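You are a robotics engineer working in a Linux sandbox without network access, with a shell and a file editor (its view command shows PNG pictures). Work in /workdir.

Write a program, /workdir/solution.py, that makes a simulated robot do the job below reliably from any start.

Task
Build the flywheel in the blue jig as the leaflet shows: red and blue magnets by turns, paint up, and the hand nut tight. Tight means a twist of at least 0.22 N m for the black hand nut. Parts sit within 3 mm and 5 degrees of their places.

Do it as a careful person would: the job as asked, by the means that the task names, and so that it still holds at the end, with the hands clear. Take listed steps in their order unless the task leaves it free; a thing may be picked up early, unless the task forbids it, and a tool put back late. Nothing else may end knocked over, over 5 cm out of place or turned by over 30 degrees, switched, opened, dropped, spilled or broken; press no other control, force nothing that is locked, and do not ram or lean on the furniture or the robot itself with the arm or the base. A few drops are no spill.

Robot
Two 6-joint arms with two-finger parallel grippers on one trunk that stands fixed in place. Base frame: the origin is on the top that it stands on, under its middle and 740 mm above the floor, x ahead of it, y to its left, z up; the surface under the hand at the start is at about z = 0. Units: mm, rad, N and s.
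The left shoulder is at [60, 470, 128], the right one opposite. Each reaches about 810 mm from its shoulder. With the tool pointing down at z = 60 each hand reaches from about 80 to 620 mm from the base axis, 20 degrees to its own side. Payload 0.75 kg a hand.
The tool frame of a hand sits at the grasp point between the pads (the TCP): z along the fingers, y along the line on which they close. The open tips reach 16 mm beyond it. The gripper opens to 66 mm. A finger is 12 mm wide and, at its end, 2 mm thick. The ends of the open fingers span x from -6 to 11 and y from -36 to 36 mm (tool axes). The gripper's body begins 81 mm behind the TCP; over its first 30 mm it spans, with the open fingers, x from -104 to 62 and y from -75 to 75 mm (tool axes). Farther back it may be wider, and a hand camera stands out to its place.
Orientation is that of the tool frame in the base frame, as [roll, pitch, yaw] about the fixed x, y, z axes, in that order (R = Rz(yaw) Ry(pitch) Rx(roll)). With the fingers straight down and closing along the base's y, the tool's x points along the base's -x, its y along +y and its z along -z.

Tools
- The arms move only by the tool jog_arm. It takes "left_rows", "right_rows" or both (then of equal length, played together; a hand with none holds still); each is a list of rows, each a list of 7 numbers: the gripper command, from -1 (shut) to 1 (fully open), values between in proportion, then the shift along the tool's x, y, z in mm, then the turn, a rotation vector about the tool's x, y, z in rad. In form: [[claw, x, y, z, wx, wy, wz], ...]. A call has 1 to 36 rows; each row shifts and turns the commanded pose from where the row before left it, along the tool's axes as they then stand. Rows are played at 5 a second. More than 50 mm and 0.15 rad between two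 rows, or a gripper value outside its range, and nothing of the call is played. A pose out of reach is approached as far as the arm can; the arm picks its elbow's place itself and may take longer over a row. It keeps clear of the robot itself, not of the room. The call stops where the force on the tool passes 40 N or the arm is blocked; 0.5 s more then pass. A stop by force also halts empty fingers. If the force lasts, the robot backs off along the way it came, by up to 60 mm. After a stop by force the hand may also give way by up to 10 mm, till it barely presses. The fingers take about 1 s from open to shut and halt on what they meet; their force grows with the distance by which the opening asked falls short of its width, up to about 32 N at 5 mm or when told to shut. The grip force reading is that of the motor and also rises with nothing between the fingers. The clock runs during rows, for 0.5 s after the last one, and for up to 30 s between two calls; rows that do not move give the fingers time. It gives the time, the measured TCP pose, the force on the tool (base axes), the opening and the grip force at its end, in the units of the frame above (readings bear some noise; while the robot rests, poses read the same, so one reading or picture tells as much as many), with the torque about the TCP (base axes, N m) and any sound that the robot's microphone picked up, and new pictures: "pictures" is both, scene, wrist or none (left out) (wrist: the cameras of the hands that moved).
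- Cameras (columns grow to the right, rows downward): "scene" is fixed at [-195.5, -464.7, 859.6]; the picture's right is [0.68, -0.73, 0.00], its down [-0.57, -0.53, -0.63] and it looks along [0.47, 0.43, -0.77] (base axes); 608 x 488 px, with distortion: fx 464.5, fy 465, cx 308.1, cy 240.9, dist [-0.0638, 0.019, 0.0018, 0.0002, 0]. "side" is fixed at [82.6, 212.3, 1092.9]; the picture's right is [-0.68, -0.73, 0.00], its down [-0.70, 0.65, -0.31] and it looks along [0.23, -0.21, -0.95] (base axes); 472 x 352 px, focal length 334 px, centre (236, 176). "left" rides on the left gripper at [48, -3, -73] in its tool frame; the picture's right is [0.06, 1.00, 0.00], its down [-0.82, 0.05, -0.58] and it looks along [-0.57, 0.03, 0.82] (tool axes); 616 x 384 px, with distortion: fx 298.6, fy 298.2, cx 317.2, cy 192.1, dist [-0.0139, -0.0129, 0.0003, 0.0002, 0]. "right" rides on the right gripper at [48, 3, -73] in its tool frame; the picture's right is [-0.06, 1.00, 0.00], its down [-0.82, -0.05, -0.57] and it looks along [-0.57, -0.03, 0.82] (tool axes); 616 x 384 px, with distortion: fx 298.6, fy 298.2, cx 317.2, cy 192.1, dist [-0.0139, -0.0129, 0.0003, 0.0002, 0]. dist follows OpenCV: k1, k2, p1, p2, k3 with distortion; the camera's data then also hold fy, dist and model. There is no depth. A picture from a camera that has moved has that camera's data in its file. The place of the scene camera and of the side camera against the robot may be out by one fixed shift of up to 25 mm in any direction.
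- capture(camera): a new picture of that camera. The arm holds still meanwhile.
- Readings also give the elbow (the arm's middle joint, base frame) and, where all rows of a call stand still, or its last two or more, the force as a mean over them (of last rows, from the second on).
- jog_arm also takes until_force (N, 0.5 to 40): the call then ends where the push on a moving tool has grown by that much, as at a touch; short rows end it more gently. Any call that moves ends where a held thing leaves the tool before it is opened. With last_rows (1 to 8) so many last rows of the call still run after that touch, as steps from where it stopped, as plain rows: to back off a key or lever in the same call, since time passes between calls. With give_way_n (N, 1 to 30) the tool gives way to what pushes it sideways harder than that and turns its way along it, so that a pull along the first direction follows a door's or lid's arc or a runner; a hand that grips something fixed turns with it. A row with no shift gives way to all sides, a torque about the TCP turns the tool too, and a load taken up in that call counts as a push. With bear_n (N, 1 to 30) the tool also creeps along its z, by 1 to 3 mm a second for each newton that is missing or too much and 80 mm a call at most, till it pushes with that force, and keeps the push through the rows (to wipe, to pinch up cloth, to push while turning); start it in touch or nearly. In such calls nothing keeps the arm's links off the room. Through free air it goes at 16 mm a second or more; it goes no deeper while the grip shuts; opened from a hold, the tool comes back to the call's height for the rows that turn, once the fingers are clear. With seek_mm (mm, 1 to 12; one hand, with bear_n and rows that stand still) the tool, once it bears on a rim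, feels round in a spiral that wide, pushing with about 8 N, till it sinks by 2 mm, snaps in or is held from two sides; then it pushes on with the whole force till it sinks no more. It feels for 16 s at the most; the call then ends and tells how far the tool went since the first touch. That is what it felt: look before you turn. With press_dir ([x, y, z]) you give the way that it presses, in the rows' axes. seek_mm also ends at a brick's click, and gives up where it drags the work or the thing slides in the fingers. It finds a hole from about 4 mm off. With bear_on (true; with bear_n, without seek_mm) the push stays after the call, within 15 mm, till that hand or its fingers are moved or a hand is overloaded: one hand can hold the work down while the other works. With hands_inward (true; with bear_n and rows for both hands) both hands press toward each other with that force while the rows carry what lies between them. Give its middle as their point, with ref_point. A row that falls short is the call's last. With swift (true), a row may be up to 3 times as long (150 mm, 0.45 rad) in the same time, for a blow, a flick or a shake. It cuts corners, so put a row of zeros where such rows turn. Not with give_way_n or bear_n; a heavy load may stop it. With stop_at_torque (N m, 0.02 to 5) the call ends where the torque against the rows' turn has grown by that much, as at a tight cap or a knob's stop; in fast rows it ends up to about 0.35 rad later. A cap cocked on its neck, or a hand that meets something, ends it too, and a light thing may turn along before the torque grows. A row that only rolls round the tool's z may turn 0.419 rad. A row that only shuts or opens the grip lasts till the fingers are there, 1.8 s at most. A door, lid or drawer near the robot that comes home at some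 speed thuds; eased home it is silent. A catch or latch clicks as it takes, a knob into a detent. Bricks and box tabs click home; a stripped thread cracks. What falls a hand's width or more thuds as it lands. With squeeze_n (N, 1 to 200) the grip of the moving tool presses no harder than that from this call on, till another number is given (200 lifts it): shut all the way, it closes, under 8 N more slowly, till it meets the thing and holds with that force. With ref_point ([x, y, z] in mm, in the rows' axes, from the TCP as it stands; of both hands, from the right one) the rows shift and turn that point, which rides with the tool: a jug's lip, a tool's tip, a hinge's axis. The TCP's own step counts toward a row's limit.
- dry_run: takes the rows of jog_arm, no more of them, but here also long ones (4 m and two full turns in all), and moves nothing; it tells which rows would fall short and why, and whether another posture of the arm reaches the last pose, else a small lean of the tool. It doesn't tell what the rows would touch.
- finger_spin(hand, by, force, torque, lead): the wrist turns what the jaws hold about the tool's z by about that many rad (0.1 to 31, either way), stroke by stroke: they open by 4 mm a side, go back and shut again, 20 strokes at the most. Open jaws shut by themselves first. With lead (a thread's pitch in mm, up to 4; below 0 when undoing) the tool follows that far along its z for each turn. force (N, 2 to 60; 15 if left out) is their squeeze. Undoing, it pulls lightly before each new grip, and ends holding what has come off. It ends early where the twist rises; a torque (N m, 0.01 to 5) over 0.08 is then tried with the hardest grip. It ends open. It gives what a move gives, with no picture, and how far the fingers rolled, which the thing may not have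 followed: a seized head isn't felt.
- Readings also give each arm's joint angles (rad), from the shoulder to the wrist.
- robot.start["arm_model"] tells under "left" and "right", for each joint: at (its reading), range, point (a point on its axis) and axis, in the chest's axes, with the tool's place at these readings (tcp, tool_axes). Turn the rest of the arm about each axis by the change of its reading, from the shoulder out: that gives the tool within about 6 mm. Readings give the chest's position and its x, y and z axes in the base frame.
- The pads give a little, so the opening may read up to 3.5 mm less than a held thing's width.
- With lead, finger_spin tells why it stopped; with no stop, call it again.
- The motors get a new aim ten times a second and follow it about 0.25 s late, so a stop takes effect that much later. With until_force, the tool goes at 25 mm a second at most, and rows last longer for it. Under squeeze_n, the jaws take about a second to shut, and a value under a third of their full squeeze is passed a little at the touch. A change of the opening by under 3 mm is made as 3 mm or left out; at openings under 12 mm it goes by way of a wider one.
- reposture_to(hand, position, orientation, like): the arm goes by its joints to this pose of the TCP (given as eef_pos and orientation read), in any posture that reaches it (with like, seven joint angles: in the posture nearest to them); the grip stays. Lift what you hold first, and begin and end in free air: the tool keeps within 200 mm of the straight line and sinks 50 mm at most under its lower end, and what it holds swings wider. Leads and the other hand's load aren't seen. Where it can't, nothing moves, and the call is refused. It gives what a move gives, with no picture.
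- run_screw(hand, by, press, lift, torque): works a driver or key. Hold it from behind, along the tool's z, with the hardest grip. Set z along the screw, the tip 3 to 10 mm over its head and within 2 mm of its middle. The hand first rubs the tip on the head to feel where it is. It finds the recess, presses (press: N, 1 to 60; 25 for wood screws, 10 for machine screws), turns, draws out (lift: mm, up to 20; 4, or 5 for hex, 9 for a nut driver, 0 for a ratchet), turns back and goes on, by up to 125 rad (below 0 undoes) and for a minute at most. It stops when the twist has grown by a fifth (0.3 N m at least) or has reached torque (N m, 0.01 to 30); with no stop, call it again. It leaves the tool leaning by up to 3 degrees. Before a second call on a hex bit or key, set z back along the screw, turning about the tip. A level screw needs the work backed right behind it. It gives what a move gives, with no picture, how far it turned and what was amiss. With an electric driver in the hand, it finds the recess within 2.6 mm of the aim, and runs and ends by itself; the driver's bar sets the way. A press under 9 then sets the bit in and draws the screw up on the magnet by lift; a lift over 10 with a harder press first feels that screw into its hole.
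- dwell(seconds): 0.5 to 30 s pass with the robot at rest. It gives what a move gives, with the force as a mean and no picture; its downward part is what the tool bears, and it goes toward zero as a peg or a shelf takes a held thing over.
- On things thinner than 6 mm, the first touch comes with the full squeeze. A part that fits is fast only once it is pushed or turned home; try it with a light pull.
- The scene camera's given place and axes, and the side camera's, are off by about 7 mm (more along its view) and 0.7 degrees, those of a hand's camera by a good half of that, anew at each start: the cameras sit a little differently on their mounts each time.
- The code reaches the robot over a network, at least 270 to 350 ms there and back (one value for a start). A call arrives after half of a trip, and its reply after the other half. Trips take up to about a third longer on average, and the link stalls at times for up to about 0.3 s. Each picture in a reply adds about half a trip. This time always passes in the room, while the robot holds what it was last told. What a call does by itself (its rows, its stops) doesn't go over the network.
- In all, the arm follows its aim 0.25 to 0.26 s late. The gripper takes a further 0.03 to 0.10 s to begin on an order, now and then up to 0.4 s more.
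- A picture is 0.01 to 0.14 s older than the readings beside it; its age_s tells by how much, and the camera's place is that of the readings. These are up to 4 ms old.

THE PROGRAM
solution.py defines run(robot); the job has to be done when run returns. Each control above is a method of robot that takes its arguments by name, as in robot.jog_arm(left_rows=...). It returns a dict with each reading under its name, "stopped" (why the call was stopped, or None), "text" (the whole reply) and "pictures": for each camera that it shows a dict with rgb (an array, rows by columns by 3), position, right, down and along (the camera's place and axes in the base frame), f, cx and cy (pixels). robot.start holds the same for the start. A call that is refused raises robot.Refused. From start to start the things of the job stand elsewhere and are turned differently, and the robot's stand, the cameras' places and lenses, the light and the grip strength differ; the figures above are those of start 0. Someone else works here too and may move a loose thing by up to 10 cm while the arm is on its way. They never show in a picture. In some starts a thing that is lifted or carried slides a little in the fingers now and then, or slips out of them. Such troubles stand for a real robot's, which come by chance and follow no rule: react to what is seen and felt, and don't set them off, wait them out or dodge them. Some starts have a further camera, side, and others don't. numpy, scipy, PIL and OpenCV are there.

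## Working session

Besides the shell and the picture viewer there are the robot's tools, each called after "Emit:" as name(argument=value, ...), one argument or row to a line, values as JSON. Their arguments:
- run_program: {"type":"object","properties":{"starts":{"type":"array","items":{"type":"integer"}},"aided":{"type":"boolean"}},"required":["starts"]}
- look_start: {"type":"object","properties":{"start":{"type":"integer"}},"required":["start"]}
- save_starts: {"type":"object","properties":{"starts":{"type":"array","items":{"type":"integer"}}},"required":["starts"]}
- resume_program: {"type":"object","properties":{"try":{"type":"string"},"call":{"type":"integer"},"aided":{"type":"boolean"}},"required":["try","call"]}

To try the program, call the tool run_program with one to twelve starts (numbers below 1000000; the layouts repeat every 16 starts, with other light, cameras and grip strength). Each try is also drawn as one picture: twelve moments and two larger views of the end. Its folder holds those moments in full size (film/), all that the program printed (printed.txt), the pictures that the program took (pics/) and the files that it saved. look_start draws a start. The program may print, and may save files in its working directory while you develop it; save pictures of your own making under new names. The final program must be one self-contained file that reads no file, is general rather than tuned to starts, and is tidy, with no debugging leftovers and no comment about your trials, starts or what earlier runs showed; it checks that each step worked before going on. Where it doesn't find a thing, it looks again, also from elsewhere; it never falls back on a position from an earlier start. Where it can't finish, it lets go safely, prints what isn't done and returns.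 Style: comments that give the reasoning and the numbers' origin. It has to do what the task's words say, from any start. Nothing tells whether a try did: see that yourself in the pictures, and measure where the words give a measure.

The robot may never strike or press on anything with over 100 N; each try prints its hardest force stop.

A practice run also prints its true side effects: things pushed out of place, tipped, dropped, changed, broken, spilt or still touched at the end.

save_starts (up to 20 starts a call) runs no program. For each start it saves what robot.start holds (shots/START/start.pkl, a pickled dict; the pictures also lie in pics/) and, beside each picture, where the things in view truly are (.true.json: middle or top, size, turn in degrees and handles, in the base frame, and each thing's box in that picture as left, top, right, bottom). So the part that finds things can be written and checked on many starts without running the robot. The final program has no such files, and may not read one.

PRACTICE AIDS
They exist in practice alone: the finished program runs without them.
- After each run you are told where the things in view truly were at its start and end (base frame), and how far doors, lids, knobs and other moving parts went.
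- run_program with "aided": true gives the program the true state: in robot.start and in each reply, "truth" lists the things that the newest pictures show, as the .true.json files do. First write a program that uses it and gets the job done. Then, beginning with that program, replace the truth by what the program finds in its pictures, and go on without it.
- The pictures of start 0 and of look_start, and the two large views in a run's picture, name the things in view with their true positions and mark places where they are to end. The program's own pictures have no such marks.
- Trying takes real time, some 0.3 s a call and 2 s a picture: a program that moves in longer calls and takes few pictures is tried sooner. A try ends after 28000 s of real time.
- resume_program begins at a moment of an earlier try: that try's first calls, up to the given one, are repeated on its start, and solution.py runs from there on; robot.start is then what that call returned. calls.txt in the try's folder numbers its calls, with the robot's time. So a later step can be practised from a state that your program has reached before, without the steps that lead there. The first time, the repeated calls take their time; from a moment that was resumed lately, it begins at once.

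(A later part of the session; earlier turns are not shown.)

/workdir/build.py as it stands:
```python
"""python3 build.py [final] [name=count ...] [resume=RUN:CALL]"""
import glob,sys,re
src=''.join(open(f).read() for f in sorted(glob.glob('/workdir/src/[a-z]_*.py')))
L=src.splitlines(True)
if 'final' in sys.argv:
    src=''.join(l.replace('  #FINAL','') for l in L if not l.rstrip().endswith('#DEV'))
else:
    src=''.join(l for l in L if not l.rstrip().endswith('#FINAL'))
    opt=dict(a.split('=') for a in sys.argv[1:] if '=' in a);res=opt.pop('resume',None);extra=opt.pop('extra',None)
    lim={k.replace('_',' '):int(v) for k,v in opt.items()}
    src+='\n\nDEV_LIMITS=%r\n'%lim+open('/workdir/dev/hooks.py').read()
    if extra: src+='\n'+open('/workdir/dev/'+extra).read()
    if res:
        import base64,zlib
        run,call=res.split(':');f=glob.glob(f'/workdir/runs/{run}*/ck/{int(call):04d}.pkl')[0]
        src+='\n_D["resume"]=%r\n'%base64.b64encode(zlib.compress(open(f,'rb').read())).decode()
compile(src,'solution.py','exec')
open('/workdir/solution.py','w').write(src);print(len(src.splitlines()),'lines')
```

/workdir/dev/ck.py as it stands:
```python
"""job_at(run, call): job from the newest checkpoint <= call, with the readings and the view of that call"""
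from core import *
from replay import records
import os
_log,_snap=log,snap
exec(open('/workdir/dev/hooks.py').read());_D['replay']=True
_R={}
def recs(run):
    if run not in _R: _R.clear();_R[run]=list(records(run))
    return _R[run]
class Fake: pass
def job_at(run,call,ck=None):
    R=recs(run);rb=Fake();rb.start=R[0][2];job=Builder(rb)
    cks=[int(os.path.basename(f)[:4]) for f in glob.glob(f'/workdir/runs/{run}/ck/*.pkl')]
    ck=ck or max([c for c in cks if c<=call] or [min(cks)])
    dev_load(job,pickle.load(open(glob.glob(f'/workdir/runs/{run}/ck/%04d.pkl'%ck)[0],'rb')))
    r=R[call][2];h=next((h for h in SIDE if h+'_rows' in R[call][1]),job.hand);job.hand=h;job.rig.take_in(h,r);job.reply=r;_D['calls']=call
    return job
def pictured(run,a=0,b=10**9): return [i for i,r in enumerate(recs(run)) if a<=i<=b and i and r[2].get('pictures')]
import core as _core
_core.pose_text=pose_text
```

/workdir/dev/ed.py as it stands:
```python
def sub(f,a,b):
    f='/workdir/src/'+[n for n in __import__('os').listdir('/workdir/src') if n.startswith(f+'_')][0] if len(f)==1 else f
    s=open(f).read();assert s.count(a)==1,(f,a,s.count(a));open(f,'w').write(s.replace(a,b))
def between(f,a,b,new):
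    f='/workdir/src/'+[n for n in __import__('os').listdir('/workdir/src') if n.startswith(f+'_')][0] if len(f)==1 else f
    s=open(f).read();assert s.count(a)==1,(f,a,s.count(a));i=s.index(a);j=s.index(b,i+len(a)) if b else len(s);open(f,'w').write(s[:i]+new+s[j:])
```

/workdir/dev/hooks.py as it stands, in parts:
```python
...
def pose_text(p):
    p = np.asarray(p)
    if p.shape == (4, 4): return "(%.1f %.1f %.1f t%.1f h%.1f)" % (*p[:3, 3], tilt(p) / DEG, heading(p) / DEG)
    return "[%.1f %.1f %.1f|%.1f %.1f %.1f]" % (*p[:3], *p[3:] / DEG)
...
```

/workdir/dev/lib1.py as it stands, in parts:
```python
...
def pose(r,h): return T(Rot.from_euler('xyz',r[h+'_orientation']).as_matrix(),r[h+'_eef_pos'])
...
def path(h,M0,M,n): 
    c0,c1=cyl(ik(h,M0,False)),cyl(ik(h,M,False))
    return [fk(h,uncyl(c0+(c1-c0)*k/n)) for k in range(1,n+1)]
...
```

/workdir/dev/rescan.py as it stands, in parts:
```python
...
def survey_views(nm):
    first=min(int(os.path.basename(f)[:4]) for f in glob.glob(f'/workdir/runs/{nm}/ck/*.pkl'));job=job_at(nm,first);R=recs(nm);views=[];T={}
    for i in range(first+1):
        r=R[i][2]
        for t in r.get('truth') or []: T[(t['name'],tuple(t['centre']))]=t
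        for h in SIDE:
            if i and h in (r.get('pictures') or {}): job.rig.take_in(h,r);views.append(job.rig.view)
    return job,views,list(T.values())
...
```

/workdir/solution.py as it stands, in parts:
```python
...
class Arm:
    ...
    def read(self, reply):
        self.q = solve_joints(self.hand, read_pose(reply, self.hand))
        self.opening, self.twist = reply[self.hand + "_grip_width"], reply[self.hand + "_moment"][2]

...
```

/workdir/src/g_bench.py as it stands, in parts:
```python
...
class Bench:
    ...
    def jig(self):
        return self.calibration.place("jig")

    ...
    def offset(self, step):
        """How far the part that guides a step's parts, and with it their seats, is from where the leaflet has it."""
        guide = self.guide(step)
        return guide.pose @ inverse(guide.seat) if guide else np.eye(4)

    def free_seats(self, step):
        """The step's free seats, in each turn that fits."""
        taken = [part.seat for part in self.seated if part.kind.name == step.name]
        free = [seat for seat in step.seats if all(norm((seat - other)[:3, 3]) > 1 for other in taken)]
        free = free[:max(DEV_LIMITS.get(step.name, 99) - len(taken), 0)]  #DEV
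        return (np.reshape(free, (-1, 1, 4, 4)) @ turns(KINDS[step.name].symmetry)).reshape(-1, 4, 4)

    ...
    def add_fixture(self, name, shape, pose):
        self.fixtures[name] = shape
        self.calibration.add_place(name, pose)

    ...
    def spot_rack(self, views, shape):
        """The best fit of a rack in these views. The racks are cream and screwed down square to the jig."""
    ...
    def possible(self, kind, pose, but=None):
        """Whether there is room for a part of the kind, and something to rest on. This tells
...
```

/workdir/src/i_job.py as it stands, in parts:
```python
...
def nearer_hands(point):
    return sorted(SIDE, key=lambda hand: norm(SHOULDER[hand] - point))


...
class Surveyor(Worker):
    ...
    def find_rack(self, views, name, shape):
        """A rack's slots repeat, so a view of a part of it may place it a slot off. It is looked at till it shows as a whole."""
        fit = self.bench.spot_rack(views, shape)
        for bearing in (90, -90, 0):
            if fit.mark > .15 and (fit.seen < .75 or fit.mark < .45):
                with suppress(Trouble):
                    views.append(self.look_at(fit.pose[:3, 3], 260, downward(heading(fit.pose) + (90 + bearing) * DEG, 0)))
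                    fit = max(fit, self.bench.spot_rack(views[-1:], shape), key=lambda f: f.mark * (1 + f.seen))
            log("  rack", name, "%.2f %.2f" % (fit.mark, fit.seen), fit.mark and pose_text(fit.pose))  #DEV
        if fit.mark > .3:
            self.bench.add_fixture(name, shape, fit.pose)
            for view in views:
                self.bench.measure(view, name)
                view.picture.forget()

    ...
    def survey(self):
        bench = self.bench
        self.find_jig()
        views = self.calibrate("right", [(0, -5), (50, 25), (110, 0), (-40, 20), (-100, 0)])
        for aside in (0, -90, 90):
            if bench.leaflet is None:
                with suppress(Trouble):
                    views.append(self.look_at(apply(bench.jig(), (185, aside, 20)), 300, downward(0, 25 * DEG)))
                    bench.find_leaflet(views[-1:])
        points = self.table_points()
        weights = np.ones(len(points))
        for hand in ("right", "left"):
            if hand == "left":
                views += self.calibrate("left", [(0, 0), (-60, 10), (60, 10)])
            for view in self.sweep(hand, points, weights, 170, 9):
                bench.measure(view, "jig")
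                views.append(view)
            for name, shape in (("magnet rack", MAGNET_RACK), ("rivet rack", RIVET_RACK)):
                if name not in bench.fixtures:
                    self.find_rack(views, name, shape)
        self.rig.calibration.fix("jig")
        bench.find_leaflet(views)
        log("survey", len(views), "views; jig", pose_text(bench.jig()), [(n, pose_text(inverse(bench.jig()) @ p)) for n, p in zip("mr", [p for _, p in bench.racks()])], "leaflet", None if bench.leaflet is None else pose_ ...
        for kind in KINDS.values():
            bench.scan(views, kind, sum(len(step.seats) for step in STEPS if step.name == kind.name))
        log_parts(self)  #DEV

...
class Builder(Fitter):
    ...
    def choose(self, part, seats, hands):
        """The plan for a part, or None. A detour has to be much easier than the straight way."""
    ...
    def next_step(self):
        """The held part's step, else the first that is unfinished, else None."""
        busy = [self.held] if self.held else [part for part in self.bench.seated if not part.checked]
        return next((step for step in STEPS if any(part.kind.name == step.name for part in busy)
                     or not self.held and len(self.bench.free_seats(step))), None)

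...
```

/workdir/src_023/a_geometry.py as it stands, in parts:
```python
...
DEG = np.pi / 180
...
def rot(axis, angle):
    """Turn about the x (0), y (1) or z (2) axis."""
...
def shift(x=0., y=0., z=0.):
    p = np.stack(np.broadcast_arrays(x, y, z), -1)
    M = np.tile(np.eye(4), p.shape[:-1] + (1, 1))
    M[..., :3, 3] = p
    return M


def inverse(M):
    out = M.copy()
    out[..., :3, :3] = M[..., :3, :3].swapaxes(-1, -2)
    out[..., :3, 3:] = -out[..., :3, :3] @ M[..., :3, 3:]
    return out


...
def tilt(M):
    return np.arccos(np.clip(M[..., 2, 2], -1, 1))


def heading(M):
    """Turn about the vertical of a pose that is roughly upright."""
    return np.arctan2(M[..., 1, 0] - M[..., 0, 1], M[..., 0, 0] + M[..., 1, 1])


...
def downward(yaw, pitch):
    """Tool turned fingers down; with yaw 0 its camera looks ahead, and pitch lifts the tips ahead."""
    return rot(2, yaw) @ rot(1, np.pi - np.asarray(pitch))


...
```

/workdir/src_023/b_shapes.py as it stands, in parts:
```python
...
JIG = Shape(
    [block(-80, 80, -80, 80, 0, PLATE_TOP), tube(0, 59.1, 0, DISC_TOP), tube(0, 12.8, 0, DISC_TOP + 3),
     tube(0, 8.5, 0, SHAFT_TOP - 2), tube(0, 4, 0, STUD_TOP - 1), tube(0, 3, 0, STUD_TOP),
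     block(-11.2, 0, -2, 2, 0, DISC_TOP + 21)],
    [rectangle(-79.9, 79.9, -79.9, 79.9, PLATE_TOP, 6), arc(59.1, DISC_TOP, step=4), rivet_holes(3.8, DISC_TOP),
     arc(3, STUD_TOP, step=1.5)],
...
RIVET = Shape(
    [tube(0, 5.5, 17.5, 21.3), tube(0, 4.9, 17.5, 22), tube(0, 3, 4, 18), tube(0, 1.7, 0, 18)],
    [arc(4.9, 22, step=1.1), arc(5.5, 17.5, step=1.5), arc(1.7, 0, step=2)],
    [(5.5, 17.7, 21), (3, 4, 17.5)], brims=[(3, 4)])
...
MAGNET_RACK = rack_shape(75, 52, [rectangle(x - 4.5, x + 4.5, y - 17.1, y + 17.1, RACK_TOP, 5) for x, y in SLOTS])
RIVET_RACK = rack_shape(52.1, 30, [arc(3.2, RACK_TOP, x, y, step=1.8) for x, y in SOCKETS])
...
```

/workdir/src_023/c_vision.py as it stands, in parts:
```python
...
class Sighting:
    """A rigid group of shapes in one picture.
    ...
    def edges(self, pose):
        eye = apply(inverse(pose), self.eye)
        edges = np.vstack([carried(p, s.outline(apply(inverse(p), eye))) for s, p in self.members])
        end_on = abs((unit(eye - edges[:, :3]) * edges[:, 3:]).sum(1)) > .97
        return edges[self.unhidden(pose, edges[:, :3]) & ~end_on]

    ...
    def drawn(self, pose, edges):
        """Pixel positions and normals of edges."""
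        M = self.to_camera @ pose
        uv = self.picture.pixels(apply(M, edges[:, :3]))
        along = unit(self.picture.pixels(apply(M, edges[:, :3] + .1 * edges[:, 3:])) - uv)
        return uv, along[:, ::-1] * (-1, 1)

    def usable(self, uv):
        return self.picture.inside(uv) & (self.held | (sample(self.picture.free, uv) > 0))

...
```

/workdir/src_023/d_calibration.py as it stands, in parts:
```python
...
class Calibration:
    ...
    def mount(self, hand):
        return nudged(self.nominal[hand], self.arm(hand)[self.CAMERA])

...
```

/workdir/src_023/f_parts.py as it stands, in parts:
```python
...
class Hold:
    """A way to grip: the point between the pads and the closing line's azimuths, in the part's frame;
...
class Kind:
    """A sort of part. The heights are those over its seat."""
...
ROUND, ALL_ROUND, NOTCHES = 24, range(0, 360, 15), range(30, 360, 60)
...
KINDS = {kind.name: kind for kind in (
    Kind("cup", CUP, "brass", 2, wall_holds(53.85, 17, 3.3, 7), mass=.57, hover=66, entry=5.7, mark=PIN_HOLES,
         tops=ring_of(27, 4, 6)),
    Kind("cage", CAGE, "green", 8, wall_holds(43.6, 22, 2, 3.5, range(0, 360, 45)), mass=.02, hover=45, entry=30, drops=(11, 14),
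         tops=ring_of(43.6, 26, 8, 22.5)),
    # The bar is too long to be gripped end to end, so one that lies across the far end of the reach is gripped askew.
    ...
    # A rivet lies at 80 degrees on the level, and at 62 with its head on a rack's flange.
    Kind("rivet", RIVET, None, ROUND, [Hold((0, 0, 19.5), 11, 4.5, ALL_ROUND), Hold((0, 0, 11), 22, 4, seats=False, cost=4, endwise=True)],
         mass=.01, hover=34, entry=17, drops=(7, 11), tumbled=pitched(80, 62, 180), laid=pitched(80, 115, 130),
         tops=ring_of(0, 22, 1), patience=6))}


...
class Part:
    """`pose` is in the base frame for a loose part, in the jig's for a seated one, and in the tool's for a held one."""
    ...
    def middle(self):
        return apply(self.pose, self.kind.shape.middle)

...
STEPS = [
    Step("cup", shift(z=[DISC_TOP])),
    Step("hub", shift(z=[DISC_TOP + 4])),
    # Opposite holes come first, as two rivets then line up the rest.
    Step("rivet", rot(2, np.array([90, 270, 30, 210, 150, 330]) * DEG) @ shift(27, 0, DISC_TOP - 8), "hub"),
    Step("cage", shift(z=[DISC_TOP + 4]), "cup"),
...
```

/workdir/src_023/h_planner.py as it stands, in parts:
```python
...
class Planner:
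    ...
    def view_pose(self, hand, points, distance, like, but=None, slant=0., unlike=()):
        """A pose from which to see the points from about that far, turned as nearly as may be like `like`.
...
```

```bash
cd /workdir/dev && export OMP_NUM_THREADS=1 && python3 - <<'E'
from ed import *
sub('i','for bearing in (90, -90, 0):','for yaw in (90, -90, 0):')
sub('i','downward(heading(fit.pose) + (90 + bearing) * DEG, 0)','downward(yaw * DEG, 0)')
E
cat > racks.py <<'E'
"""racks.py RUNGLOB: spot_rack anew"""
from rescan import *
for run in sorted(glob.glob('/workdir/runs/'+sys.argv[1])):
    nm=os.path.basename(run);job,views,T=survey_views(nm);b=job.bench
    b.fixtures={'jig':JIG};b.loose=[];out=[nm];right=[v for v in views if v.hand=='right']
    for name,shape in (("magnet rack", MAGNET_RACK), ("rivet rack", RIVET_RACK)):
        fit=b.spot_rack(right,shape);out.append('%.2f seen %.2f (%d,%d)'%(fit.mark,fit.seen,*(inverse(b.jig())@fit.pose)[:2,3]))
        for yaw in (90,-90):
            tool=job.planner.view_pose('right',fit.pose[:3,3][None],260,downward(yaw*DEG,0));pic=right[-1].picture;old=pic.pose
            pic.pose=tool@job.rig.calibration.mount('right');s=Sighting(pic,pic.pose,shape);uv=s.drawn(fit.pose,s.edges(fit.pose))[0];out.append('view %.2f z%d'%(s.usable(uv).mean(),tool[2,3]));pic.pose=old
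        b.fixtures[name]=shape
        if name not in b.calibration.places: b.add_fixture(name,shape,fit.pose)
    print(*out,flush=True)
E
grep -n "def add_place" -A8 ../src/d_*.py; timeout 550 python3 racks.py '022_*'
```

```text
50:    def add_place(self, name, pose):
51-        self.first[name] = len(self.values)
52-        guess = [pose[0, 3], pose[1, 3], heading(pose)]
53-        self.values, self.means = np.r_[self.values, guess], np.r_[self.means, guess]
54-        self.spreads = np.r_[self.spreads, 25, 25, 3 * DEG]
55-        self.covariance = block_diag(self.covariance, np.diag(self.spreads[-3:] ** 2))
56-
57-    def fix(self, name):
58-        """Keeps a thing where it now is, so that later fits can't shift the frame that all else is noted in."""Traceback (most recent call last):
  File "/workdir/dev/racks.py", line 12, in <module>
    if name not in b.calibration.places: b.add_fixture(name,shape,fit.pose)
                   ^^^^^^^^^^^^^^^^^^^^
AttributeError: 'Calibration' object has no attribute 'places'. Did you mean: 'place'?
```

```bash
cd /workdir/dev && export OMP_NUM_THREADS=1 && sed -i 's/b.calibration.places/b.calibration.first/' racks.py && timeout 550 python3 racks.py '022_*'
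```

```text
022_start112 0.48 seen 0.52 (9,-189) view 0.96 z166 view 0.98 z166 0.74 seen 0.75 (23,-336) view 1.00 z167 view 1.00 z167
022_start113 0.44 seen 0.65 (9,-189) view 0.96 z165 view 0.96 z165 0.89 seen 1.00 (24,-334) view 1.00 z165 view 1.00 z165
022_start114 0.42 seen 0.50 (9,-188) view 0.98 z173 view 0.98 z173 0.78 seen 0.83 (25,-333) view 1.00 z172 view 1.00 z172
022_start115 0.49 seen 0.77 (11,-190) view 0.98 z171 view 0.98 z171 0.86 seen 0.98 (26,-334) view 1.00 z172 view 1.00 z172
022_start116 0.72 seen 0.69 (10,-190) view 0.98 z169 view 0.98 z169 0.77 seen 0.77 (25,-335) view 1.00 z170 view 1.00 z170
022_start117 0.71 seen 0.90 (10,-190) view 0.96 z163 view 0.96 z163 0.88 seen 0.97 (25,-335) view 1.00 z165 view 1.00 z165
022_start118 0.71 seen 0.78 (9,-189) view 0.93 z163 view 0.93 z163 0.86 seen 0.87 (23,-334) view 1.00 z163 view 1.00 z163
022_start119 0.58 seen 0.83 (10,-190) view 1.00 z177 view 1.00 z177 0.73 seen 0.80 (25,-334) view 1.00 z178 view 1.00 z178
022_start121 0.69 seen 0.98 (10,-190) view 0.95 z166 view 0.95 z166 0.84 seen 1.00 (23,-335) view 1.00 z167 view 1.00 z167
022_start125 0.69 seen 0.74 (10,-190) view 0.98 z174 view 0.98 z174 0.82 seen 0.80 (24,-335) view 1.00 z175 view 1.00 z175
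022_start126 0.64 seen 0.95 (10,-189) view 0.95 z164 view 0.95 z164 0.87 seen 0.88 (24,-334) view 1.00 z164 view 1.00 z164
022_start127 0.40 seen 0.44 (10,-188) view 0.98 z173 view 0.98 z173 0.71 seen 0.64 (25,-333) view 1.00 z171 view 1.00 z171
```

```bash
cd /workdir/dev && export OMP_NUM_THREADS=1 && (timeout 270 python3 hops.py "red magnet" 30 5 > /tmp/h1.txt 2>&1 & timeout 270 python3 hops.py rivet 30 6 > /tmp/h2.txt 2>&1; wait); cat /tmp/h1.txt; echo; cat /tmp/h2.txt
```

```text
8 (203.1 -374.1 5.4 t90.0 h40.9) d160 room 52 r 3.2 t90|r 8.6 t0|r seat 0.0 lean 0 1s
15 (464.4 -154.7 3.0 t90.0 h-152.8) d501 room 21 r 5.0 t90|r 9.8 t0|r seat 0.4 lean 0 1s
0 (143.0 -324.2 3.0 t90.0 h-12.9) d172 room 64 r 10.5 t0|r seat 0.1 lean 0 0s
6 (183.6 -112.4 5.4 t90.0 h-11.1) d377 room 79 r 3.2 t90|r 8.5 t0|r seat 0.2 lean 0 1s
12 (234.6 -328.4 5.4 t90.0 h-22.2) d219 room 18 r 10.7 t0|r seat 0.7 lean 0 0s
8 (112.5 -245.8 3.0 t90.0 h-148.4) d222 room 99 r 13.7 t0|r seat 0.1 lean 0 0s
10 (118.9 -326.8 3.0 t90.0 h173.5) d152 room 44 r 5.7 t90|r 8.8 t0|r seat 0.1 lean 0 1s
10 (177.4 -260.0 5.4 t90.0 h20.6) d231 room 22 r 14.7 t0|r seat 0.3 lean 0 0s
0 (558.6 -227.1 5.4 t90.0 h6.5) d543 room 25 r 11.4 t0|r seat 0.0 lean 0 0s
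13 (264.9 -163.3 3.0 t90.0 h163.5) d365 room 19 r 7.1 t90|r 9.8 t0|r seat 0.1 lean 0 1s
5 (479.9 -274.7 5.4 t90.0 h39.0) d451 room 66 r 3.8 t90|r 9.1 t0|r seat 0.3 lean 10 1s
11 (499.5 -503.7 3.0 t90.0 h75.3) d443 room 86 r 11.5 t0|r seat 0.1 lean 0 0s
11 (520.5 -337.9 5.4 t90.0 h-163.2) d491 room 24 r 9.0 t90|r 8.5 t0|r seat 0.1 lean 0 1s
9 (416.6 -367.1 24.0 t180.0 h0.0) d372 room 19 NONE 1s
4 (441.1 -236.5 5.4 t90.0 h58.3) d436 room 17 r 7.0 t90|r 9.5 t0|r seat 0.3 lean 0 1s
1 (76.1 -247.8 5.4 t90.0 h11.5) d220 room 99 r 8.7 t0|r seat 0.4 lean 10 0s
11 (493.5 -264.7 5.4 t90.0 h52.6) d469 room 37 r 4.3 t90|r 8.5 t0|r seat 0.1 lean 0 1s
1 (431.2 -384.2 5.4 t90.0 h47.1) d371 room 39 r 9.1 t90|l 8.6 t0|r seat 0.0 lean 0 1s
4 (258.2 -366.6 5.4 t90.0 h106.4) d222 room 25 r 9.1 t0|r seat 0.3 lean 0 0s
14 (218.1 -211.1 5.4 t90.0 h40.6) d292 room 28 r 5.4 t90|r 9.2 t0|r seat 0.3 lean 0 1s
5 (324.8 -402.4 3.0 t90.0 h131.2) d268 room 37 r 3.5 t90|r 9.1 t0|r seat 0.4 lean 10 1s
8 (484.9 -283.6 5.4 t90.0 h-101.6) d471 room 29 r 4.0 t90|r 8.8 t0|r seat 0.2 lean 0 1s
10 (410.2 -208.9 3.0 t90.0 h171.2) d428 room 20 r 5.4 t90|r 8.8 t0|r seat 0.1 lean 0 1s
8 (154.6 26.0 24.0 t180.0 h0.0) d505 room 87 r 7.4 t110|r 8.8 t0|r seat 0.2 lean 0 3s
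2 (413.1 -240.1 5.4 t90.0 h-137.4) d433 room 30 r 3.9 t90|r 8.2 t0|r seat 0.1 lean 0 1s
13 (420.7 -452.4 5.4 t90.0 h-148.3) d372 room 40 r 6.2 t90|r 10.0 t0|r seat 0.3 lean 0 1s
5 (79.4 -242.8 5.4 t90.0 h174.2) d228 room 37 r 3.6 t90|r 9.1 t0|r seat 0.3 lean 10 1s
1 (232.7 -428.4 5.4 t90.0 h-47.3) d172 room 29 r 10.1 t90|l 8.6 t0|r seat 0.0 lean 0 1s
11 (253.4 -454.6 5.4 t90.0 h-66.5) d190 room 29 r 5.3 t90|r 8.5 t0|r seat 0.1 lean 0 1s
11 (493.2 -159.5 5.4 t90.0 h39.0) d521 room 43 r 4.3 t90|r 8.7 t0|r seat 0.3 lean 0 1s

2 (297.2 -483.9 2.3 t80.0 h52.5) d244 room 20 r 5.9 t0|r seat 0.0 lean 0 1s
15 (146.3 61.9 1.2 t62.0 h-45.1) d533 room 34 l 7.4 t115|l 6.2 t0|r seat 0.2 lean 0 2s
3 (59.9 -122.5 22.0 t180.0 h0.0) d347 room 55 r 6.3 t130|r 5.8 t0|r seat 0.1 lean 0 3s
2 (258.2 -486.4 1.2 t62.0 h33.9) d207 room 14 r seat 3.5 lean 32 0s
6 (419.9 -199.7 2.3 t80.0 h-16.6) d457 room 20 r 2.1 t80|r 5.6 t0|r seat 0.0 lean 0 1s
6 (485.7 -139.2 1.2 t62.0 h-23.3) d544 room 19 r 2.5 t80|r 5.7 t0|r seat 0.1 lean 0 1s
6 (369.8 -465.4 2.3 t80.0 h43.2) d318 room 21 r 4.9 t80|r 5.7 t0|r seat 0.0 lean 0 1s
6 (139.5 -258.1 2.3 t80.0 h-100.5) d216 room 56 r 2.0 t80|r 5.7 t0|r seat 0.1 lean 0 1s
12 (510.9 -232.9 1.2 t62.0 h-79.1) d507 room 10 r seat 4.1 lean 32 1s
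0 (227.5 -226.8 1.2 t62.0 h104.4) d302 room 14 r seat 3.6 lean 28 1s
15 (36.5 -143.4 1.2 t62.0 h0.4) d327 room 99 r seat 4.4 lean 32 1s
3 (445.4 -276.1 2.3 t80.0 h-37.9) d436 room 15 r 3.5 t80|r 5.9 t0|r seat 0.2 lean 0 1s
14 (284.7 -305.9 22.0 t180.0 h0.0) d278 room 20 NONE 2s
2 (167.8 -257.8 1.2 t62.0 h176.0) d234 room 31 r 3.6 t0|r seat 0.1 lean 0 1s
5 (44.1 -122.8 2.3 t80.0 h-147.2) d342 room 29 r 5.9 t0|r seat 0.0 lean 0 2s
11 (157.1 -244.6 2.3 t80.0 h-25.2) d245 room 26 r 6.4 t0|r seat 0.1 lean 0 1s
8 (213.6 -162.5 1.2 t62.0 h177.6) d340 room 34 r seat 4.3 lean 28 1s
12 (327.9 -191.2 1.2 t62.0 h116.7) d390 room 10 NONE 1s
5 (95.5 20.9 2.3 t80.0 h2.2) d493 room 56 r 7.7 t0|r seat 0.0 lean 0 2s
14 (551.7 -359.5 2.3 t80.0 h-80.8) d503 room 83 r 5.8 t0|r seat 0.1 lean 0 1s
3 (2.7 -303.1 2.3 t80.0 h-138.6) d173 room 65 r 6.3 t80|r 5.8 t0|r seat 0.1 lean 0 2s
13 (404.4 -342.5 2.3 t80.0 h52.1) d376 room 12 r 6.1 t0|r seat 0.1 lean 0 1s
3 (422.3 -79.9 1.2 t62.0 h-161.0) d524 room 14 r 3.4 t0|r seat 0.1 lean 0 1s
2 (133.3 -276.8 2.3 t80.0 h-32.3) d205 room 18 r 2.1 t80|r 5.7 t0|r seat 0.1 lean 0 1s
14 (314.3 -460.7 1.2 t62.0 h49.5) d261 room 38 r seat 3.4 lean 32 1s
6 (488.1 -117.2 2.3 t80.0 h130.0) d555 room 28 l 5.8 t0|r seat 0.1 lean 0 1s
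1 (69.0 -127.1 2.3 t80.0 h98.9) d354 room 24 r 8.7 t80|l 5.7 t0|r seat 0.0 lean 0 3s
15 (152.3 -45.4 1.2 t62.0 h-166.7) d430 room 42 r 3.1 t80|r 6.3 t0|r seat 0.2 lean 0 2s
1 (381.5 -395.0 2.3 t80.0 h18.8) d341 room 17 r 6.4 t80|l 5.7 t0|r seat 0.0 lean 0 3s
6 (329.2 -585.2 2.3 t80.0 h126.5) d283 room 17 r 16.8 t80|r 5.7 t0|r seat 0.1 lean 0 1s
```

```bash
cd /workdir/dev && export OMP_NUM_THREADS=1 && grep -E "PART (red|blue) magnet|TROUBLE" ../runs/022_start118/out.txt | tail -12; cat > t1.py <<'E'
from ck import *
def last(run): return max(int(os.path.basename(f)[:4]) for f in glob.glob(f'/workdir/runs/{run}/ck/*.pkl'))
run='022_start118';job=job_at(run,last(run));b=job.bench
for p in b.loose: print(p.kind.name,'%.2f'%p.likeness,pose_text(p.pose))
step=job.next_step();print(step.name)
for p in b.loose:
    if p.kind.name==step.name:
        p.hold=None;p.shunned=();p.tries=0
        plan=job.choose(p,b.offset(step)@b.free_seats(step),nearer_hands(p.middle()))
        print(plan and (plan.hand,plan.cost,plan.hold.width,plan.opening,plan.spot is not None and pose_text(plan.spot),180-tilt(p.pose@plan.grip)/DEG))
run='022_start114';job=job_at(run,last(run));b=job.bench;step=STEPS[2]
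for p in b.loose: print(p.kind.name,'%.2f'%p.likeness,pose_text(p.pose))
b.loose=[p for p in b.loose if p.kind.name!='rivet']
for dx in (0,1,-1):
  for t in (58,61,65):
    p=Part(KINDS['rivet'],shift(217+dx,-338,.8)@rot(1,t*DEG));b.loose.append(p)
    plan=job.choose(p,b.offset(step)@b.free_seats(step),nearer_hands(p.middle()))
    print(dx,t,b.possible(p.kind,p.pose,p),plan and (plan.hand,plan.cost,plan.hold.width,plan.opening,plan.spot is not None and pose_text(plan.spot),180-tilt(p.pose@plan.grip)/DEG));b.loose.remove(p)
E
python3 t1.py
```

```text
392 1481 TROUBLE the red magnet can't be reached
393 1483 PART red magnet 0.20 (437.9 -371.4 3.5 t89.8 h-74.6) None
395 1492 TROUBLE the red magnet can't be reached
396 1494 PART red magnet 0.20 (437.6 -372.5 3.6 t90.1 h-74.7) None
398 1502 TROUBLE the red magnet can't be reached
399 1504 PART red magnet 0.20 (437.5 -371.5 3.8 t89.9 h-74.6) None
473 1840 PART red magnet 1.49 (437.6 -370.7 3.6 t90.2 h-74.9) None
475 1850 TROUBLE the red magnet can't be reached
476 1852 PART red magnet 0.20 (437.5 -371.8 4.0 t89.6 h-74.9) None
478 1860 TROUBLE the red magnet can't be reached
479 1862 PART red magnet 0.20 (437.8 -370.8 4.0 t90.0 h-74.6) None
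481 1871 TROUBLE the red magnet can't be reached
bar 0.61 (288.2 -671.0 -0.0 t0.0 h52.3)
blue magnet 0.77 (409.3 -464.2 -0.0 t0.0 h144.0)
blue magnet 0.73 (322.8 -465.2 -0.0 t0.0 h-86.4)
blue magnet 0.69 (269.2 -448.7 -0.0 t0.0 h-57.6)
blue magnet 0.67 (358.9 -409.0 5.0 t0.0 h0.0)
nut 0.46 (534.9 -517.8 -0.0 t0.0 h30.0)
liner 0.75 (392.8 26.2 -0.0 t0.0 h0.0)
red magnet 0.20 (437.8 -370.8 4.0 t90.0 h-74.6)
red magnet
('right', np.float64(6.455118800902529), 24, 29.0, '(188.2 -185.2 3.0 t90.0 h180.0)', np.float64(6.000006752552508))
cage 0.45 (243.1 183.0 -0.0 t0.0 h39.4)
bar 0.53 (576.5 -600.5 -0.0 t0.0 h121.9)
red magnet 0.59 (387.5 -352.7 5.0 t0.0 h0.0)
red magnet 0.58 (303.6 -353.3 5.0 t0.0 h0.0)
red magnet 0.57 (351.6 -311.3 -0.0 t0.0 h158.4)
red magnet 0.42 (163.1 -300.3 -0.0 t0.0 h-14.4)
blue magnet 0.72 (408.3 -461.6 -0.0 t0.0 h-72.0)
blue magnet 0.62 (344.7 -405.8 5.0 t0.0 h0.0)
blue magnet 0.61 (191.9 -476.5 -0.0 t0.0 h43.2)
blue magnet 0.55 (347.1 -424.9 -0.0 t0.0 h0.0)
nut 0.43 (498.4 -441.5 -0.0 t0.0 h30.0)
liner 0.64 (425.4 -0.0 -0.0 t0.0 h0.0)
rivet 0.20 (498.7 -442.6 -0.5 t0.1 h-0.0)
0 58 True ('right', np.float64(4.1886340542941545), 11, 21, '(463.5 -231.1 0.0 t0.0 h60.0)', np.float64(30.00000000009925))
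0 61 True ('right', np.float64(5.350382080696973), 11, 21, '(463.5 -231.1 0.0 t0.0 h60.0)', np.float64(34.00000000008495))
0 65 True None
1 58 True ('right', np.float64(4.196488490471146), 11, 21, '(463.5 -231.1 0.0 t0.0 h0.0)', np.float64(34.00000000008495))
1 61 True ('right', np.float64(5.350244570246331), 11, 21, '(463.5 -231.1 0.0 t0.0 h60.0)', np.float64(34.00000000008495))
1 65 False None
-1 58 True ('right', np.float64(4.188768505574163), 11, 21, '(463.5 -231.1 0.0 t0.0 h60.0)', np.float64(30.00000000009925))
-1 61 True ('right', np.float64(5.3505208401468), 11, 21, '(463.5 -231.1 0.0 t0.0 h60.0)', np.float64(34.00000000008495))
-1 65 True None
```

```bash
cd /workdir/dev && export OMP_NUM_THREADS=1 && python3 - <<'E'
from ed import *
sub('f','''    Kind("rivet", RIVET, None, ROUND, [Hold((0, 0, 19.5), 11, 4.5, ALL_ROUND), Hold((0, 0, 11), 22, 4, seats=False, cost=4, endwise=True)],
''','''    Kind("rivet", RIVET, None, ROUND,
         [Hold((0, 0, 19.5), 11, 4.5, ALL_ROUND), Hold((0, 0, 19.5), 11, 2.5, ALL_ROUND, seats=False, cost=4),
          Hold((0, 0, 11), 22, 4, seats=False, cost=4, endwise=True)],
''')
E
python3 t1.py | tail -9; cat fuzz.py | head -70
```

```text
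0 58 True ('right', np.float64(4.1886340542941545), 11, 21, '(463.5 -231.1 0.0 t0.0 h60.0)', np.float64(30.00000000009925))
0 61 True ('right', np.float64(5.350382080696973), 11, 21, '(463.5 -231.1 0.0 t0.0 h60.0)', np.float64(34.00000000008495))
0 65 True ('right', np.float64(9.080596217091504), 11, 21, '(463.4 -231.1 0.0 t0.0 h80.0)', np.float64(34.00000000008495))
1 58 True ('right', np.float64(4.196488490471146), 11, 21, '(463.5 -231.1 0.0 t0.0 h0.0)', np.float64(34.00000000008495))
1 61 True ('right', np.float64(5.350244570246331), 11, 21, '(463.5 -231.1 0.0 t0.0 h60.0)', np.float64(34.00000000008495))
1 65 False ('right', np.float64(9.635950750739186), 11, 21, '(463.4 -231.2 0.0 t0.0 h-80.0)', np.float64(22.000000000141824))
-1 58 True ('right', np.float64(4.188768505574163), 11, 21, '(463.5 -231.1 0.0 t0.0 h60.0)', np.float64(30.00000000009925))
-1 61 True ('right', np.float64(5.3505208401468), 11, 21, '(463.5 -231.1 0.0 t0.0 h60.0)', np.float64(34.00000000008495))
-1 65 True ('right', np.float64(9.080734080986927), 11, 21, '(463.4 -231.1 0.0 t0.0 h80.0)', np.float64(34.00000000008495))
"""fuzz.py SEED SECONDS: runs the job against a dummy robot with random outcomes, to find crashes"""
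from plan2 import *
import traceback,random,collections
from replay import records
seed,T=int(sys.argv[1]),float(sys.argv[2]);rnd=random.Random(seed)
def dev_checkpoint(*a): pass
def dev_trouble(t): TR[str(t)]+=1
def log_parts(*a): pass
TR=collections.Counter()
import core;core.__dict__.update(dev_checkpoint=dev_checkpoint,dev_trouble=dev_trouble,log_parts=log_parts,pose_text=pose_text)
PICS=[]
for i,(n,k,r) in enumerate(records('014_start8')):
    if i and r.get('pictures') and i%6==0: PICS.append(next(iter(r['pictures'].values())))
class Out(BaseException): pass
class Dummy:
    class Refused(Exception): pass
    def __init__(s,start): s.start=start;s.r={k:v for k,v in start.items() if k!='pictures'};s.n=0;s.cmd={h:read_pose(start,h) for h in SIDE}
    def jog_arm(s,pictures=None,stop_at_torque=None,**kw):
        s.n+=1
        if s.n>s.limit or time.time()>END: raise Out
        (k,rows),=kw.items();h=k[:-5];assert 1<=len(rows)<=36
        for row in rows:
            assert np.isfinite(row).all() and norm(np.array(row[1:4]))<=50 and (norm(np.array(row[4:]))<=.15 or norm(np.array(row[4:6]))==0 and abs(row[6])<.419),row
            s.cmd[h]=s.cmd[h]@nudged(np.eye(4),np.array(row[1:]))
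        arm=job.rig.arms[h];q=solve_joints(h,s.cmd[h]);sag,play=arm.yielding(q);M=forward(h,q+sag-getattr(arm,'way',0)*play)
        r=dict(s.r);r[h+'_eef_pos']=M[:3,3];r[h+'_orientation']=Rotation.from_matrix(M[:3,:3]).as_euler('xyz');w=(rows[-1][0]+1)*33
        if w==0:
            f=sys._getframe();hold=job.held and job.held.hold
            while f and not hold: hold=f.f_locals.get('hold') if f.f_code.co_name=='closes_on' else None;f=f.f_back
            w=hold.width-1 if hold and rnd.random()>BAD/2 else 0
        r[h+'_grip_width']=w;r[h+'_moment']=[0,0,rnd.choice([0,.3,.6])];r['stopped']=None;r['text']=''
        if stop_at_torque and rnd.random()<.2: r['stopped']='torque'
        elif rnd.random()<BAD/10: r['stopped']='force';s.cmd[h]=M
        s.r=dict(r);r['pictures']={h:rnd.choice(PICS)} if pictures else {}
        return r
_refine,_slide=Sighting.refine,Sighting.slide
def refine(s,pose,sigma,prior=None,tolerances=FINE):
    fit=_refine(s,pose,sigma,prior,tolerances[:1]);fit.pose=pose
    if rnd.random()>BAD: fit.support,fit.seen=.9,.9
    return fit
def slide(s,pose,reach):
    l,p=_slide(s,pose,reach) if rnd.random()<.02 else (.1,pose)
    return (.7 if LUCK[0] else l),pose
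_search=Sighting.search
def search(s,poses,reach,keep=1):
    LUCK[0]=rnd.random()>BAD;return _search(s,list(poses)[:3],reach,keep)
Sighting.refine,Sighting.slide,Sighting.search=refine,slide,search;LUCK=[True]
hit=set()
def tracer(frame,event,arg):
    if not frame.f_code.co_filename.endswith(('i_job.py','g_bench.py','h_planner.py')): return None
    def line(frame,event,arg): hit.add((frame.f_code.co_filename,frame.f_lineno));return line
    return line
sys.settrace(tracer)
END=time.time()+T;ALL=list(STEPS);seen=set()
while time.time()<END:
    s=rnd.randrange(16);job,_=bench_job(s);job.robot=job.rig.robot=rb=Dummy(load(s)['start']);BAD=rnd.choice([0,.1,.3,.6]);rb.limit=70
    k=rnd.choice(list(range(9))+[8,8]);b=job.bench
    for step in ALL[:k]:
        b.loose=[p for p in b.loose if p.kind.name!=step.name];b.seated+=[Part(KINDS[step.name],x,seat=x,checked=True,firm=True) for x in step.seats]
    try:
        try: job.build();print('built',s,k,BAD,rb.n)
        except Defeat as e: print('defeat',s,k,BAD,e,job.missing())
        except Out: pass
        rb.limit+=30;job.finish()
    except Out: pass
    except Exception:
        t=traceback.format_exc()
        if t[-300:] not in seen: seen.add(t[-300:]);print(t[-1500:])
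sys.settrace(None);print(TR)
pickle.dump(hit,open(f'/tmp/hit{seed}.pkl','wb'))
```

```bash
cd /workdir/dev && export OMP_NUM_THREADS=1 && grep -l CRASH ../runs/0{16,17,18,19,20,21,22}*/out.txt 2>/dev/null; (timeout 200 python3 fuzz.py 31 150 > /tmp/f1.txt 2>&1 & timeout 200 python3 fuzz.py 32 150 > /tmp/f2.txt 2>&1; wait); cat /tmp/f1.txt /tmp/f2.txt; cat ../src/e_*.py
```

```text
built 12 8 0.1 30
built 15 8 0.1 49
built 12 8 0 29
built 0 8 0.3 37
built 12 8 0 52
built 8 8 0 25
built 3 8 0 24
built 14 8 0.1 34
built 13 7 0 66
built 10 7 0 57
built 9 6 0 52
built 15 8 0.3 48
Counter({'the arm stopped: force': 37, 'the bar has gone': 8, 'the nut has gone': 6, 'the red magnet has gone': 5, "the fingers didn't close on the nut": 5, 'the blue magnet has gone': 3, "the nut won't go in": 3, 'the cup has gone': 3, 'the hub has gone': 2, "the fingers didn't close on the blue magnet": 2, "the red magnet won't go in": 2, "the bar can't be reached": 2, "the red magnet can't be reached": 1, "the fingers didn't close on the red magnet": 1, 'the rivet has gone': 1})
built 7 7 0 49
built 2 8 0 24
built 2 8 0 29
built 3 8 0.1 32
built 0 7 0 46
Counter({'the arm stopped: force': 31, 'the hub has gone': 7, 'the red magnet has gone': 6, 'the nut has gone': 4, 'the bar has gone': 3, 'the rivet has gone': 3, 'the cup has gone': 3, 'the cage has gone': 3, "the red magnet won't go in": 2, "the fingers didn't close on the red magnet": 2, "the blue magnet won't go in": 2, "the fingers didn't close on the rivet": 1, "the hub won't go in": 1, "the fingers didn't close on the bar": 1, "the rivet can't be reached": 1, "the cup won't go in": 1, 'a pose is out of reach': 1, 'the fingers met something': 1, "the nut won't go in": 1, "the fingers didn't close on the blue magnet": 1, "the red magnet can't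 be reached": 1})


# -------------------------------------------------------------------- arms

class Trouble(Exception):
    """Something didn't work out, and may be tried again."""
    def __init__(self, text):  #DEV
        super().__init__(text)  #DEV
        log("trouble:", text)  #DEV


class Defeat(Exception):
    """There is nothing left to try."""


def read_pose(reply, hand):
    pose = shift(*reply[hand + "_eef_pos"])
    pose[:3, :3] = Rotation.from_euler("xyz", reply[hand + "_orientation"]).as_matrix()
    return pose


class Arm:
    """One arm's readings and commands.

    Each joint is a spring with friction. It sags under the weight on it, and it trails its command by a
    play against the way that it moves, so the commands lead by both. Rows are steps from a commanded pose
    that the robot doesn't tell; a Kalman filter keeps track of it by where the moves end."""

    # Fitted to several hundred moves with and without a load; in rad, or in rad per N m.
    PLAY, PLAY_RATE, DROOP, GIVE, SCATTER = 1e-3 * np.array([
        [2.4, 2.5, 0, 2.5, 4.5, 2.6],  # half the play ...
        [0, 1.4, 1.6, 0, 0, 0],  # ... and how it grows with the torque
        [0, 2.4, 1.8, 0, 0, 0],  # sag under the arm's own weight, which the robot mostly makes up for
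        [17, 4.3, 4, 25, 18, 80],  # sag under a load
        [.8, 1.5, 2.5, .8, 1.8, 1.2]])  # what is left unexplained after a slow move
    SMALLEST = 5e-4  # a joint that is this near its goal (rad) is better left alone
    # A row's limits are 50 mm and 0.15 rad, or 0.419 rad where it only rolls.
    ROW_SHIFT, ROW_TURN, ROW_ROLL = 48, .145, .4

    def __init__(self, hand, reply):
        self.hand, self.asked, self.load = hand, FULL_OPENING, []
        self.read(reply)
        self.start_anew()

    def read(self, reply):
        self.q = solve_joints(self.hand, read_pose(reply, self.hand))
        self.opening, self.twist = reply[self.hand + "_grip_width"], reply[self.hand + "_moment"][2]

    def yielding(self, q):
        """Each joint's sag and half its play."""
        own, load = weight_torques(self.hand, q), weight_torques(self.hand, q, self.load)
        return self.DROOP * own + self.GIVE * load, self.PLAY + self.PLAY_RATE * abs(own + load)

    def start_anew(self):
        """At the start and after a stop, all that is known is that each joint rests within its play."""
        sag, play = self.yielding(self.q)
        J = jacobian(self.hand, self.q) * (play + 2e-3)
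        self.sent, self.doubt = forward(self.hand, self.q - sag), J @ J.T

    def timed(self, path, pace):
        """The path's joints row by row, at up to `pace` mm a row. The arm slows for corners, which it
        would else cut, and comes to rest gently so that it doesn't run on."""
        poses = forward(self.hand, path)
        steps = difference(poses[:-1], poses[1:])
        # Turns of the tool and of the arm's heavy joints count as lengths, too.
        lengths = np.max([norm(steps[:, :3]), 340 * norm(steps[:, 3:]), 250 * abs(np.diff(path, axis=0))[:, :3].max(1)], 0)
        way, moving = np.r_[0, np.cumsum(lengths)], norm(steps[:, :3]) > .05
        directions = unit(steps[moving, :3])
        corners = way[:-1][moving][1:][(directions[1:] * directions[:-1]).sum(1) < .7]
        along = np.linspace(0, way[-1] + 1e-6, 200)
        squares = [25 + 30 * along, 4 + 10 * along[::-1], *(64 + 30 * abs(along - corner) for corner in corners)]
        times = np.cumsum(along[1] / np.minimum(np.sqrt(np.min(squares, 0)), pace))
        at = np.interp(np.linspace(times[0], times[-1], int(times[-1]) + 2), times, along)
        return np.array([np.interp(at, way, joint) for joint in path.T]).T

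    def steps(self, path, pace):
        """The rows' shifts and turns that take the joints' readings along the path. The first row only takes
        up the play. A joint that needn't move is held in the middle of its play, where it exerts no force."""
        targets = self.timed(np.vstack([self.q, path]), pace)
        away = abs(targets - self.q) > self.SMALLEST
        targets = np.where(away.any(0), targets, self.q)
        self.before, self.way = self.q, np.sign(targets - self.q)[away.argmax(0), range(6)]
        poses = [self.sent]
        for before, target, sag, play in zip([self.q, *targets], targets, *self.yielding(targets)):
            self.way = np.clip(self.way + (target - before) / self.SMALLEST, -1, 1)
            command = target - sag + self.way * play
            command[2] = max(command[2], ELBOW_OFFSET + .05)
            step = difference(poses[-1], forward(self.hand, command))
            pieces = int(max(norm(step[:3]) / self.ROW_SHIFT, norm(step[3:]) / self.ROW_TURN)) + 1
            poses += [nudged(poses[-1], step * (k + 1) / pieces) for k in range(pieces)]
        poses = np.array(poses)
        self.goal = targets[-1]  #DEV
        # A turn that the command is out by becomes a shift over the way, and the model errs anew in a new posture.
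        lever, J = np.eye(6), jacobian(self.hand, targets[-1]) * self.SCATTER
        lever[:3, 3:] = np.cross(poses[-1, :3, 3] - poses[0, :3, 3], np.eye(3))
        self.doubt = lever @ self.doubt @ lever.T + J @ J.T * min(.1 + 2 * abs(targets - self.q).max(), 1)
        self.sent = poses[-1]
        return difference(np.eye(4), inverse(poses[:-1]) @ poses[1:])

    def learn(self, pace):
        """Takes in where a move ended that touched nothing. Only a joint at the end of its play tells
        anything, and after a fast move it may have run on."""
        moved = self.q - self.before
        way = np.where(self.way == 0, np.sign(moved) * (abs(moved) > 2 * self.SMALLEST), self.way)
        sag, play = self.yielding(self.q)
        scatter = self.SCATTER * (1 + pace / 40) + .03 * (1 - abs(way))
        H = np.linalg.inv(jacobian(self.hand, self.q))
        gain = self.doubt @ H.T @ np.linalg.inv(H @ self.doubt @ H.T + np.diag(scatter ** 2))
        self.sent = nudged(self.sent, gain @ (self.q - sag + way * play - solve_joints(self.hand, self.sent)))
        self.doubt = self.doubt - gain @ H @ self.doubt


class View:
    """A hand camera's picture with the readings that go with it."""

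    def __init__(self, calibration, arm, data):
        self.calibration, self.hand, self.q, self.opening = calibration, arm.hand, arm.q, arm.opening
        self.data, self.picture = data, Picture(data)
        self.mount = calibration.mount(self.hand)
        for corners in finger_hulls(self.opening):
            self.picture.cover(apply(inverse(self.mount), corners))
        self.update()

    def update(self):
        """Places the camera by the calibration as it now stands."""
        self.tool = self.calibration.tool(self.hand, self.q)
        self.picture.pose = self.tool @ self.calibration.mount(self.hand)
        return self

    def sighting(self, members, screens=()):
        return Sighting(self.picture, self.picture.pose, members, screens)

    def in_hand(self, shape, screens):
        screens = [(finger_shape(self.opening), np.eye(4))] + [(s, inverse(self.tool) @ pose) for s, pose in screens]
        return Sighting(self.picture, self.mount, shape, screens, held=True)

    def share(self, shape, pose):
        """How much of the shape's edges would lie in the free part of the picture."""
        return self.picture.sees(apply(pose, shape.edges[:, :3])).mean()

    def doubt(self, point, name=None):
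        """How far off the calibration may put a thing seen at this point."""
        return self.calibration.doubt(self.hand, self.q, apply(inverse(self.picture.pose), point), name)


class Rig:
    """The robot, moved in true poses."""

    def __init__(self, robot):
        self.robot, start = robot, robot.start
        self.arms = {hand: Arm(hand, start) for hand in SIDE}
        self.calibration = Calibration({hand: inverse(read_pose(start, hand)) @ Picture(start["pictures"][hand]).pose
                                        for hand in SIDE})
        self.view = None

    def place_camera(self, hand, data):
        """Finds where the camera sits from the open fingers in its picture; it is most off along its view."""
        mount = self.calibration.nominal[hand]
        sighting = Sighting(Picture(data), mount, finger_shape(self.arms[hand].opening), held=True)
        found = sighting.search([shift(*mount[:3, 2] * k) for k in range(-24, 25, 2)], 14, keep=3)
        fit = max((sighting.refine(pose, spread(6, 6, .5, .5), np.eye(4), COARSE[2:]) for _, pose in found),
                  key=lambda f: f.support)
        if fit.support > .8:
            self.calibration.add_fingers(hand, sighting, fit)
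            self.calibration.solve(3)
        return fit.support > .8

    def tool(self, hand):
        return self.calibration.tool(hand, self.arms[hand].q)

    def take_in(self, hand, reply):
        for arm in self.arms.values():
            arm.read(reply)
        if hand in (reply.get("pictures") or {}):
            if self.view:
                self.view.picture.forget()
            self.view = View(self.calibration, self.arms[hand], reply["pictures"][hand])

    def send(self, hand, steps, look=False, **stops):
        """Plays these steps with the grip as last asked for. Returns whether one of the given stops ended them."""
        arm = self.arms[hand]
        rows = np.c_[np.full(len(steps), np.clip(2 * arm.asked / FULL_OPENING - 1, -1, 1)), steps].tolist()
        for first in range(0, len(rows), 36):
            shown = {"pictures": "wrist"} if look and first + 36 >= len(rows) else {}
            try:
                reply = self.robot.jog_arm(**{hand + "_rows": rows[first:first + 36]}, **shown, **stops)
            except self.robot.Refused as refusal:
                arm.start_anew()
                raise Trouble(f"a move was refused: {refusal}") from None
            self.take_in(hand, reply)
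            if reply["stopped"]:
                arm.start_anew()
                if stops and "torque" in reply["stopped"]:
                    return True
                raise Trouble(f"the arm stopped: {reply['stopped']}")
            # A wrist that is wound up by a twist is also reported as short of its aim.
            if "out of reach" in reply["text"] and norm(steps[:, :3]).sum() > 3:
                arm.start_anew()
                raise Trouble("the arm fell short")
        return False

    def follow(self, hand, path, pace, opening=None, look=False, touching=False):
        """Moves along a path of joint readings. `touching`: the hand or its load may meet something."""
        arm = self.arms[hand]
        arm.asked = arm.asked if opening is None else opening
        # The arm follows 0.25 s late and a picture is up to 0.14 s old, so give both a row to come to rest.
        rows = np.vstack([arm.steps(path, pace), np.zeros((int(look), 6))])
        self.send(hand, rows, look)
        log("    move", len(rows), "miss", pose_text(difference(forward(hand, arm.goal), forward(hand, arm.q))), "dq", ((arm.q - arm.goal) * 1e3).round(1), "way", arm.way.round(1), "w", arm.opening, level=2)  #DEV
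        if not touching:
            arm.learn(pace)

    def straight(self, hand, poses, pace, **options):
        """Moves the tool in straight lines through these poses."""
        poses = [self.tool(hand), *np.reshape(poses, (-1, 4, 4))]
        tools = [nudged(a, difference(a, b) * k / 6) for a, b in zip(poses, poses[1:]) for k in range(1, 7)]
        path = self.calibration.joints(hand, np.array(tools))
        if joint_margin(path[-1]) < -.05 or abs(np.diff(path, axis=0)).max() > 1:
            raise Trouble("a pose is out of reach")
        self.follow(hand, path, pace, **options)

    def roll(self, hand, angle, lead=0., pace=1., look=False, **stops):
        """Turns the last joint alone, at that share of its full pace, and follows a thread of that lead (mm a turn)."""
        arm, count = self.arms[hand], int(abs(angle) / (pace * Arm.ROW_ROLL)) + 1
        step = np.array([0, 0, lead / (2 * np.pi), 0, 0, 1]) * angle
        arm.sent = arm.sent @ shift(z=step[2]) @ rot(2, angle)
        return self.send(hand, np.vstack([np.tile(step / count, (count, 1)), np.zeros(6)]), look, **stops)

    def grip(self, hand, opening, look=False):
        """Moves the fingers alone and returns the opening that they come to."""
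        self.arms[hand].asked = opening
        self.send(hand, np.zeros((1, 6)), look)
        return self.arms[hand].opening

    def look(self, hand):
        self.grip(hand, self.arms[hand].asked, look=True)
        return self.view
```

```bash
cd /workdir && python3 build.py time=2400 troubles=30 && rm -rf src_023 && cp -r src src_023 && python3 -c "import ast;ast.parse(open('solution.py').read())" && df -h /workdir | tail -1 && du -sh runs
```

```text
2833 lines
/dev/vda        252G   13G   69G  16% /
11G	runs
```

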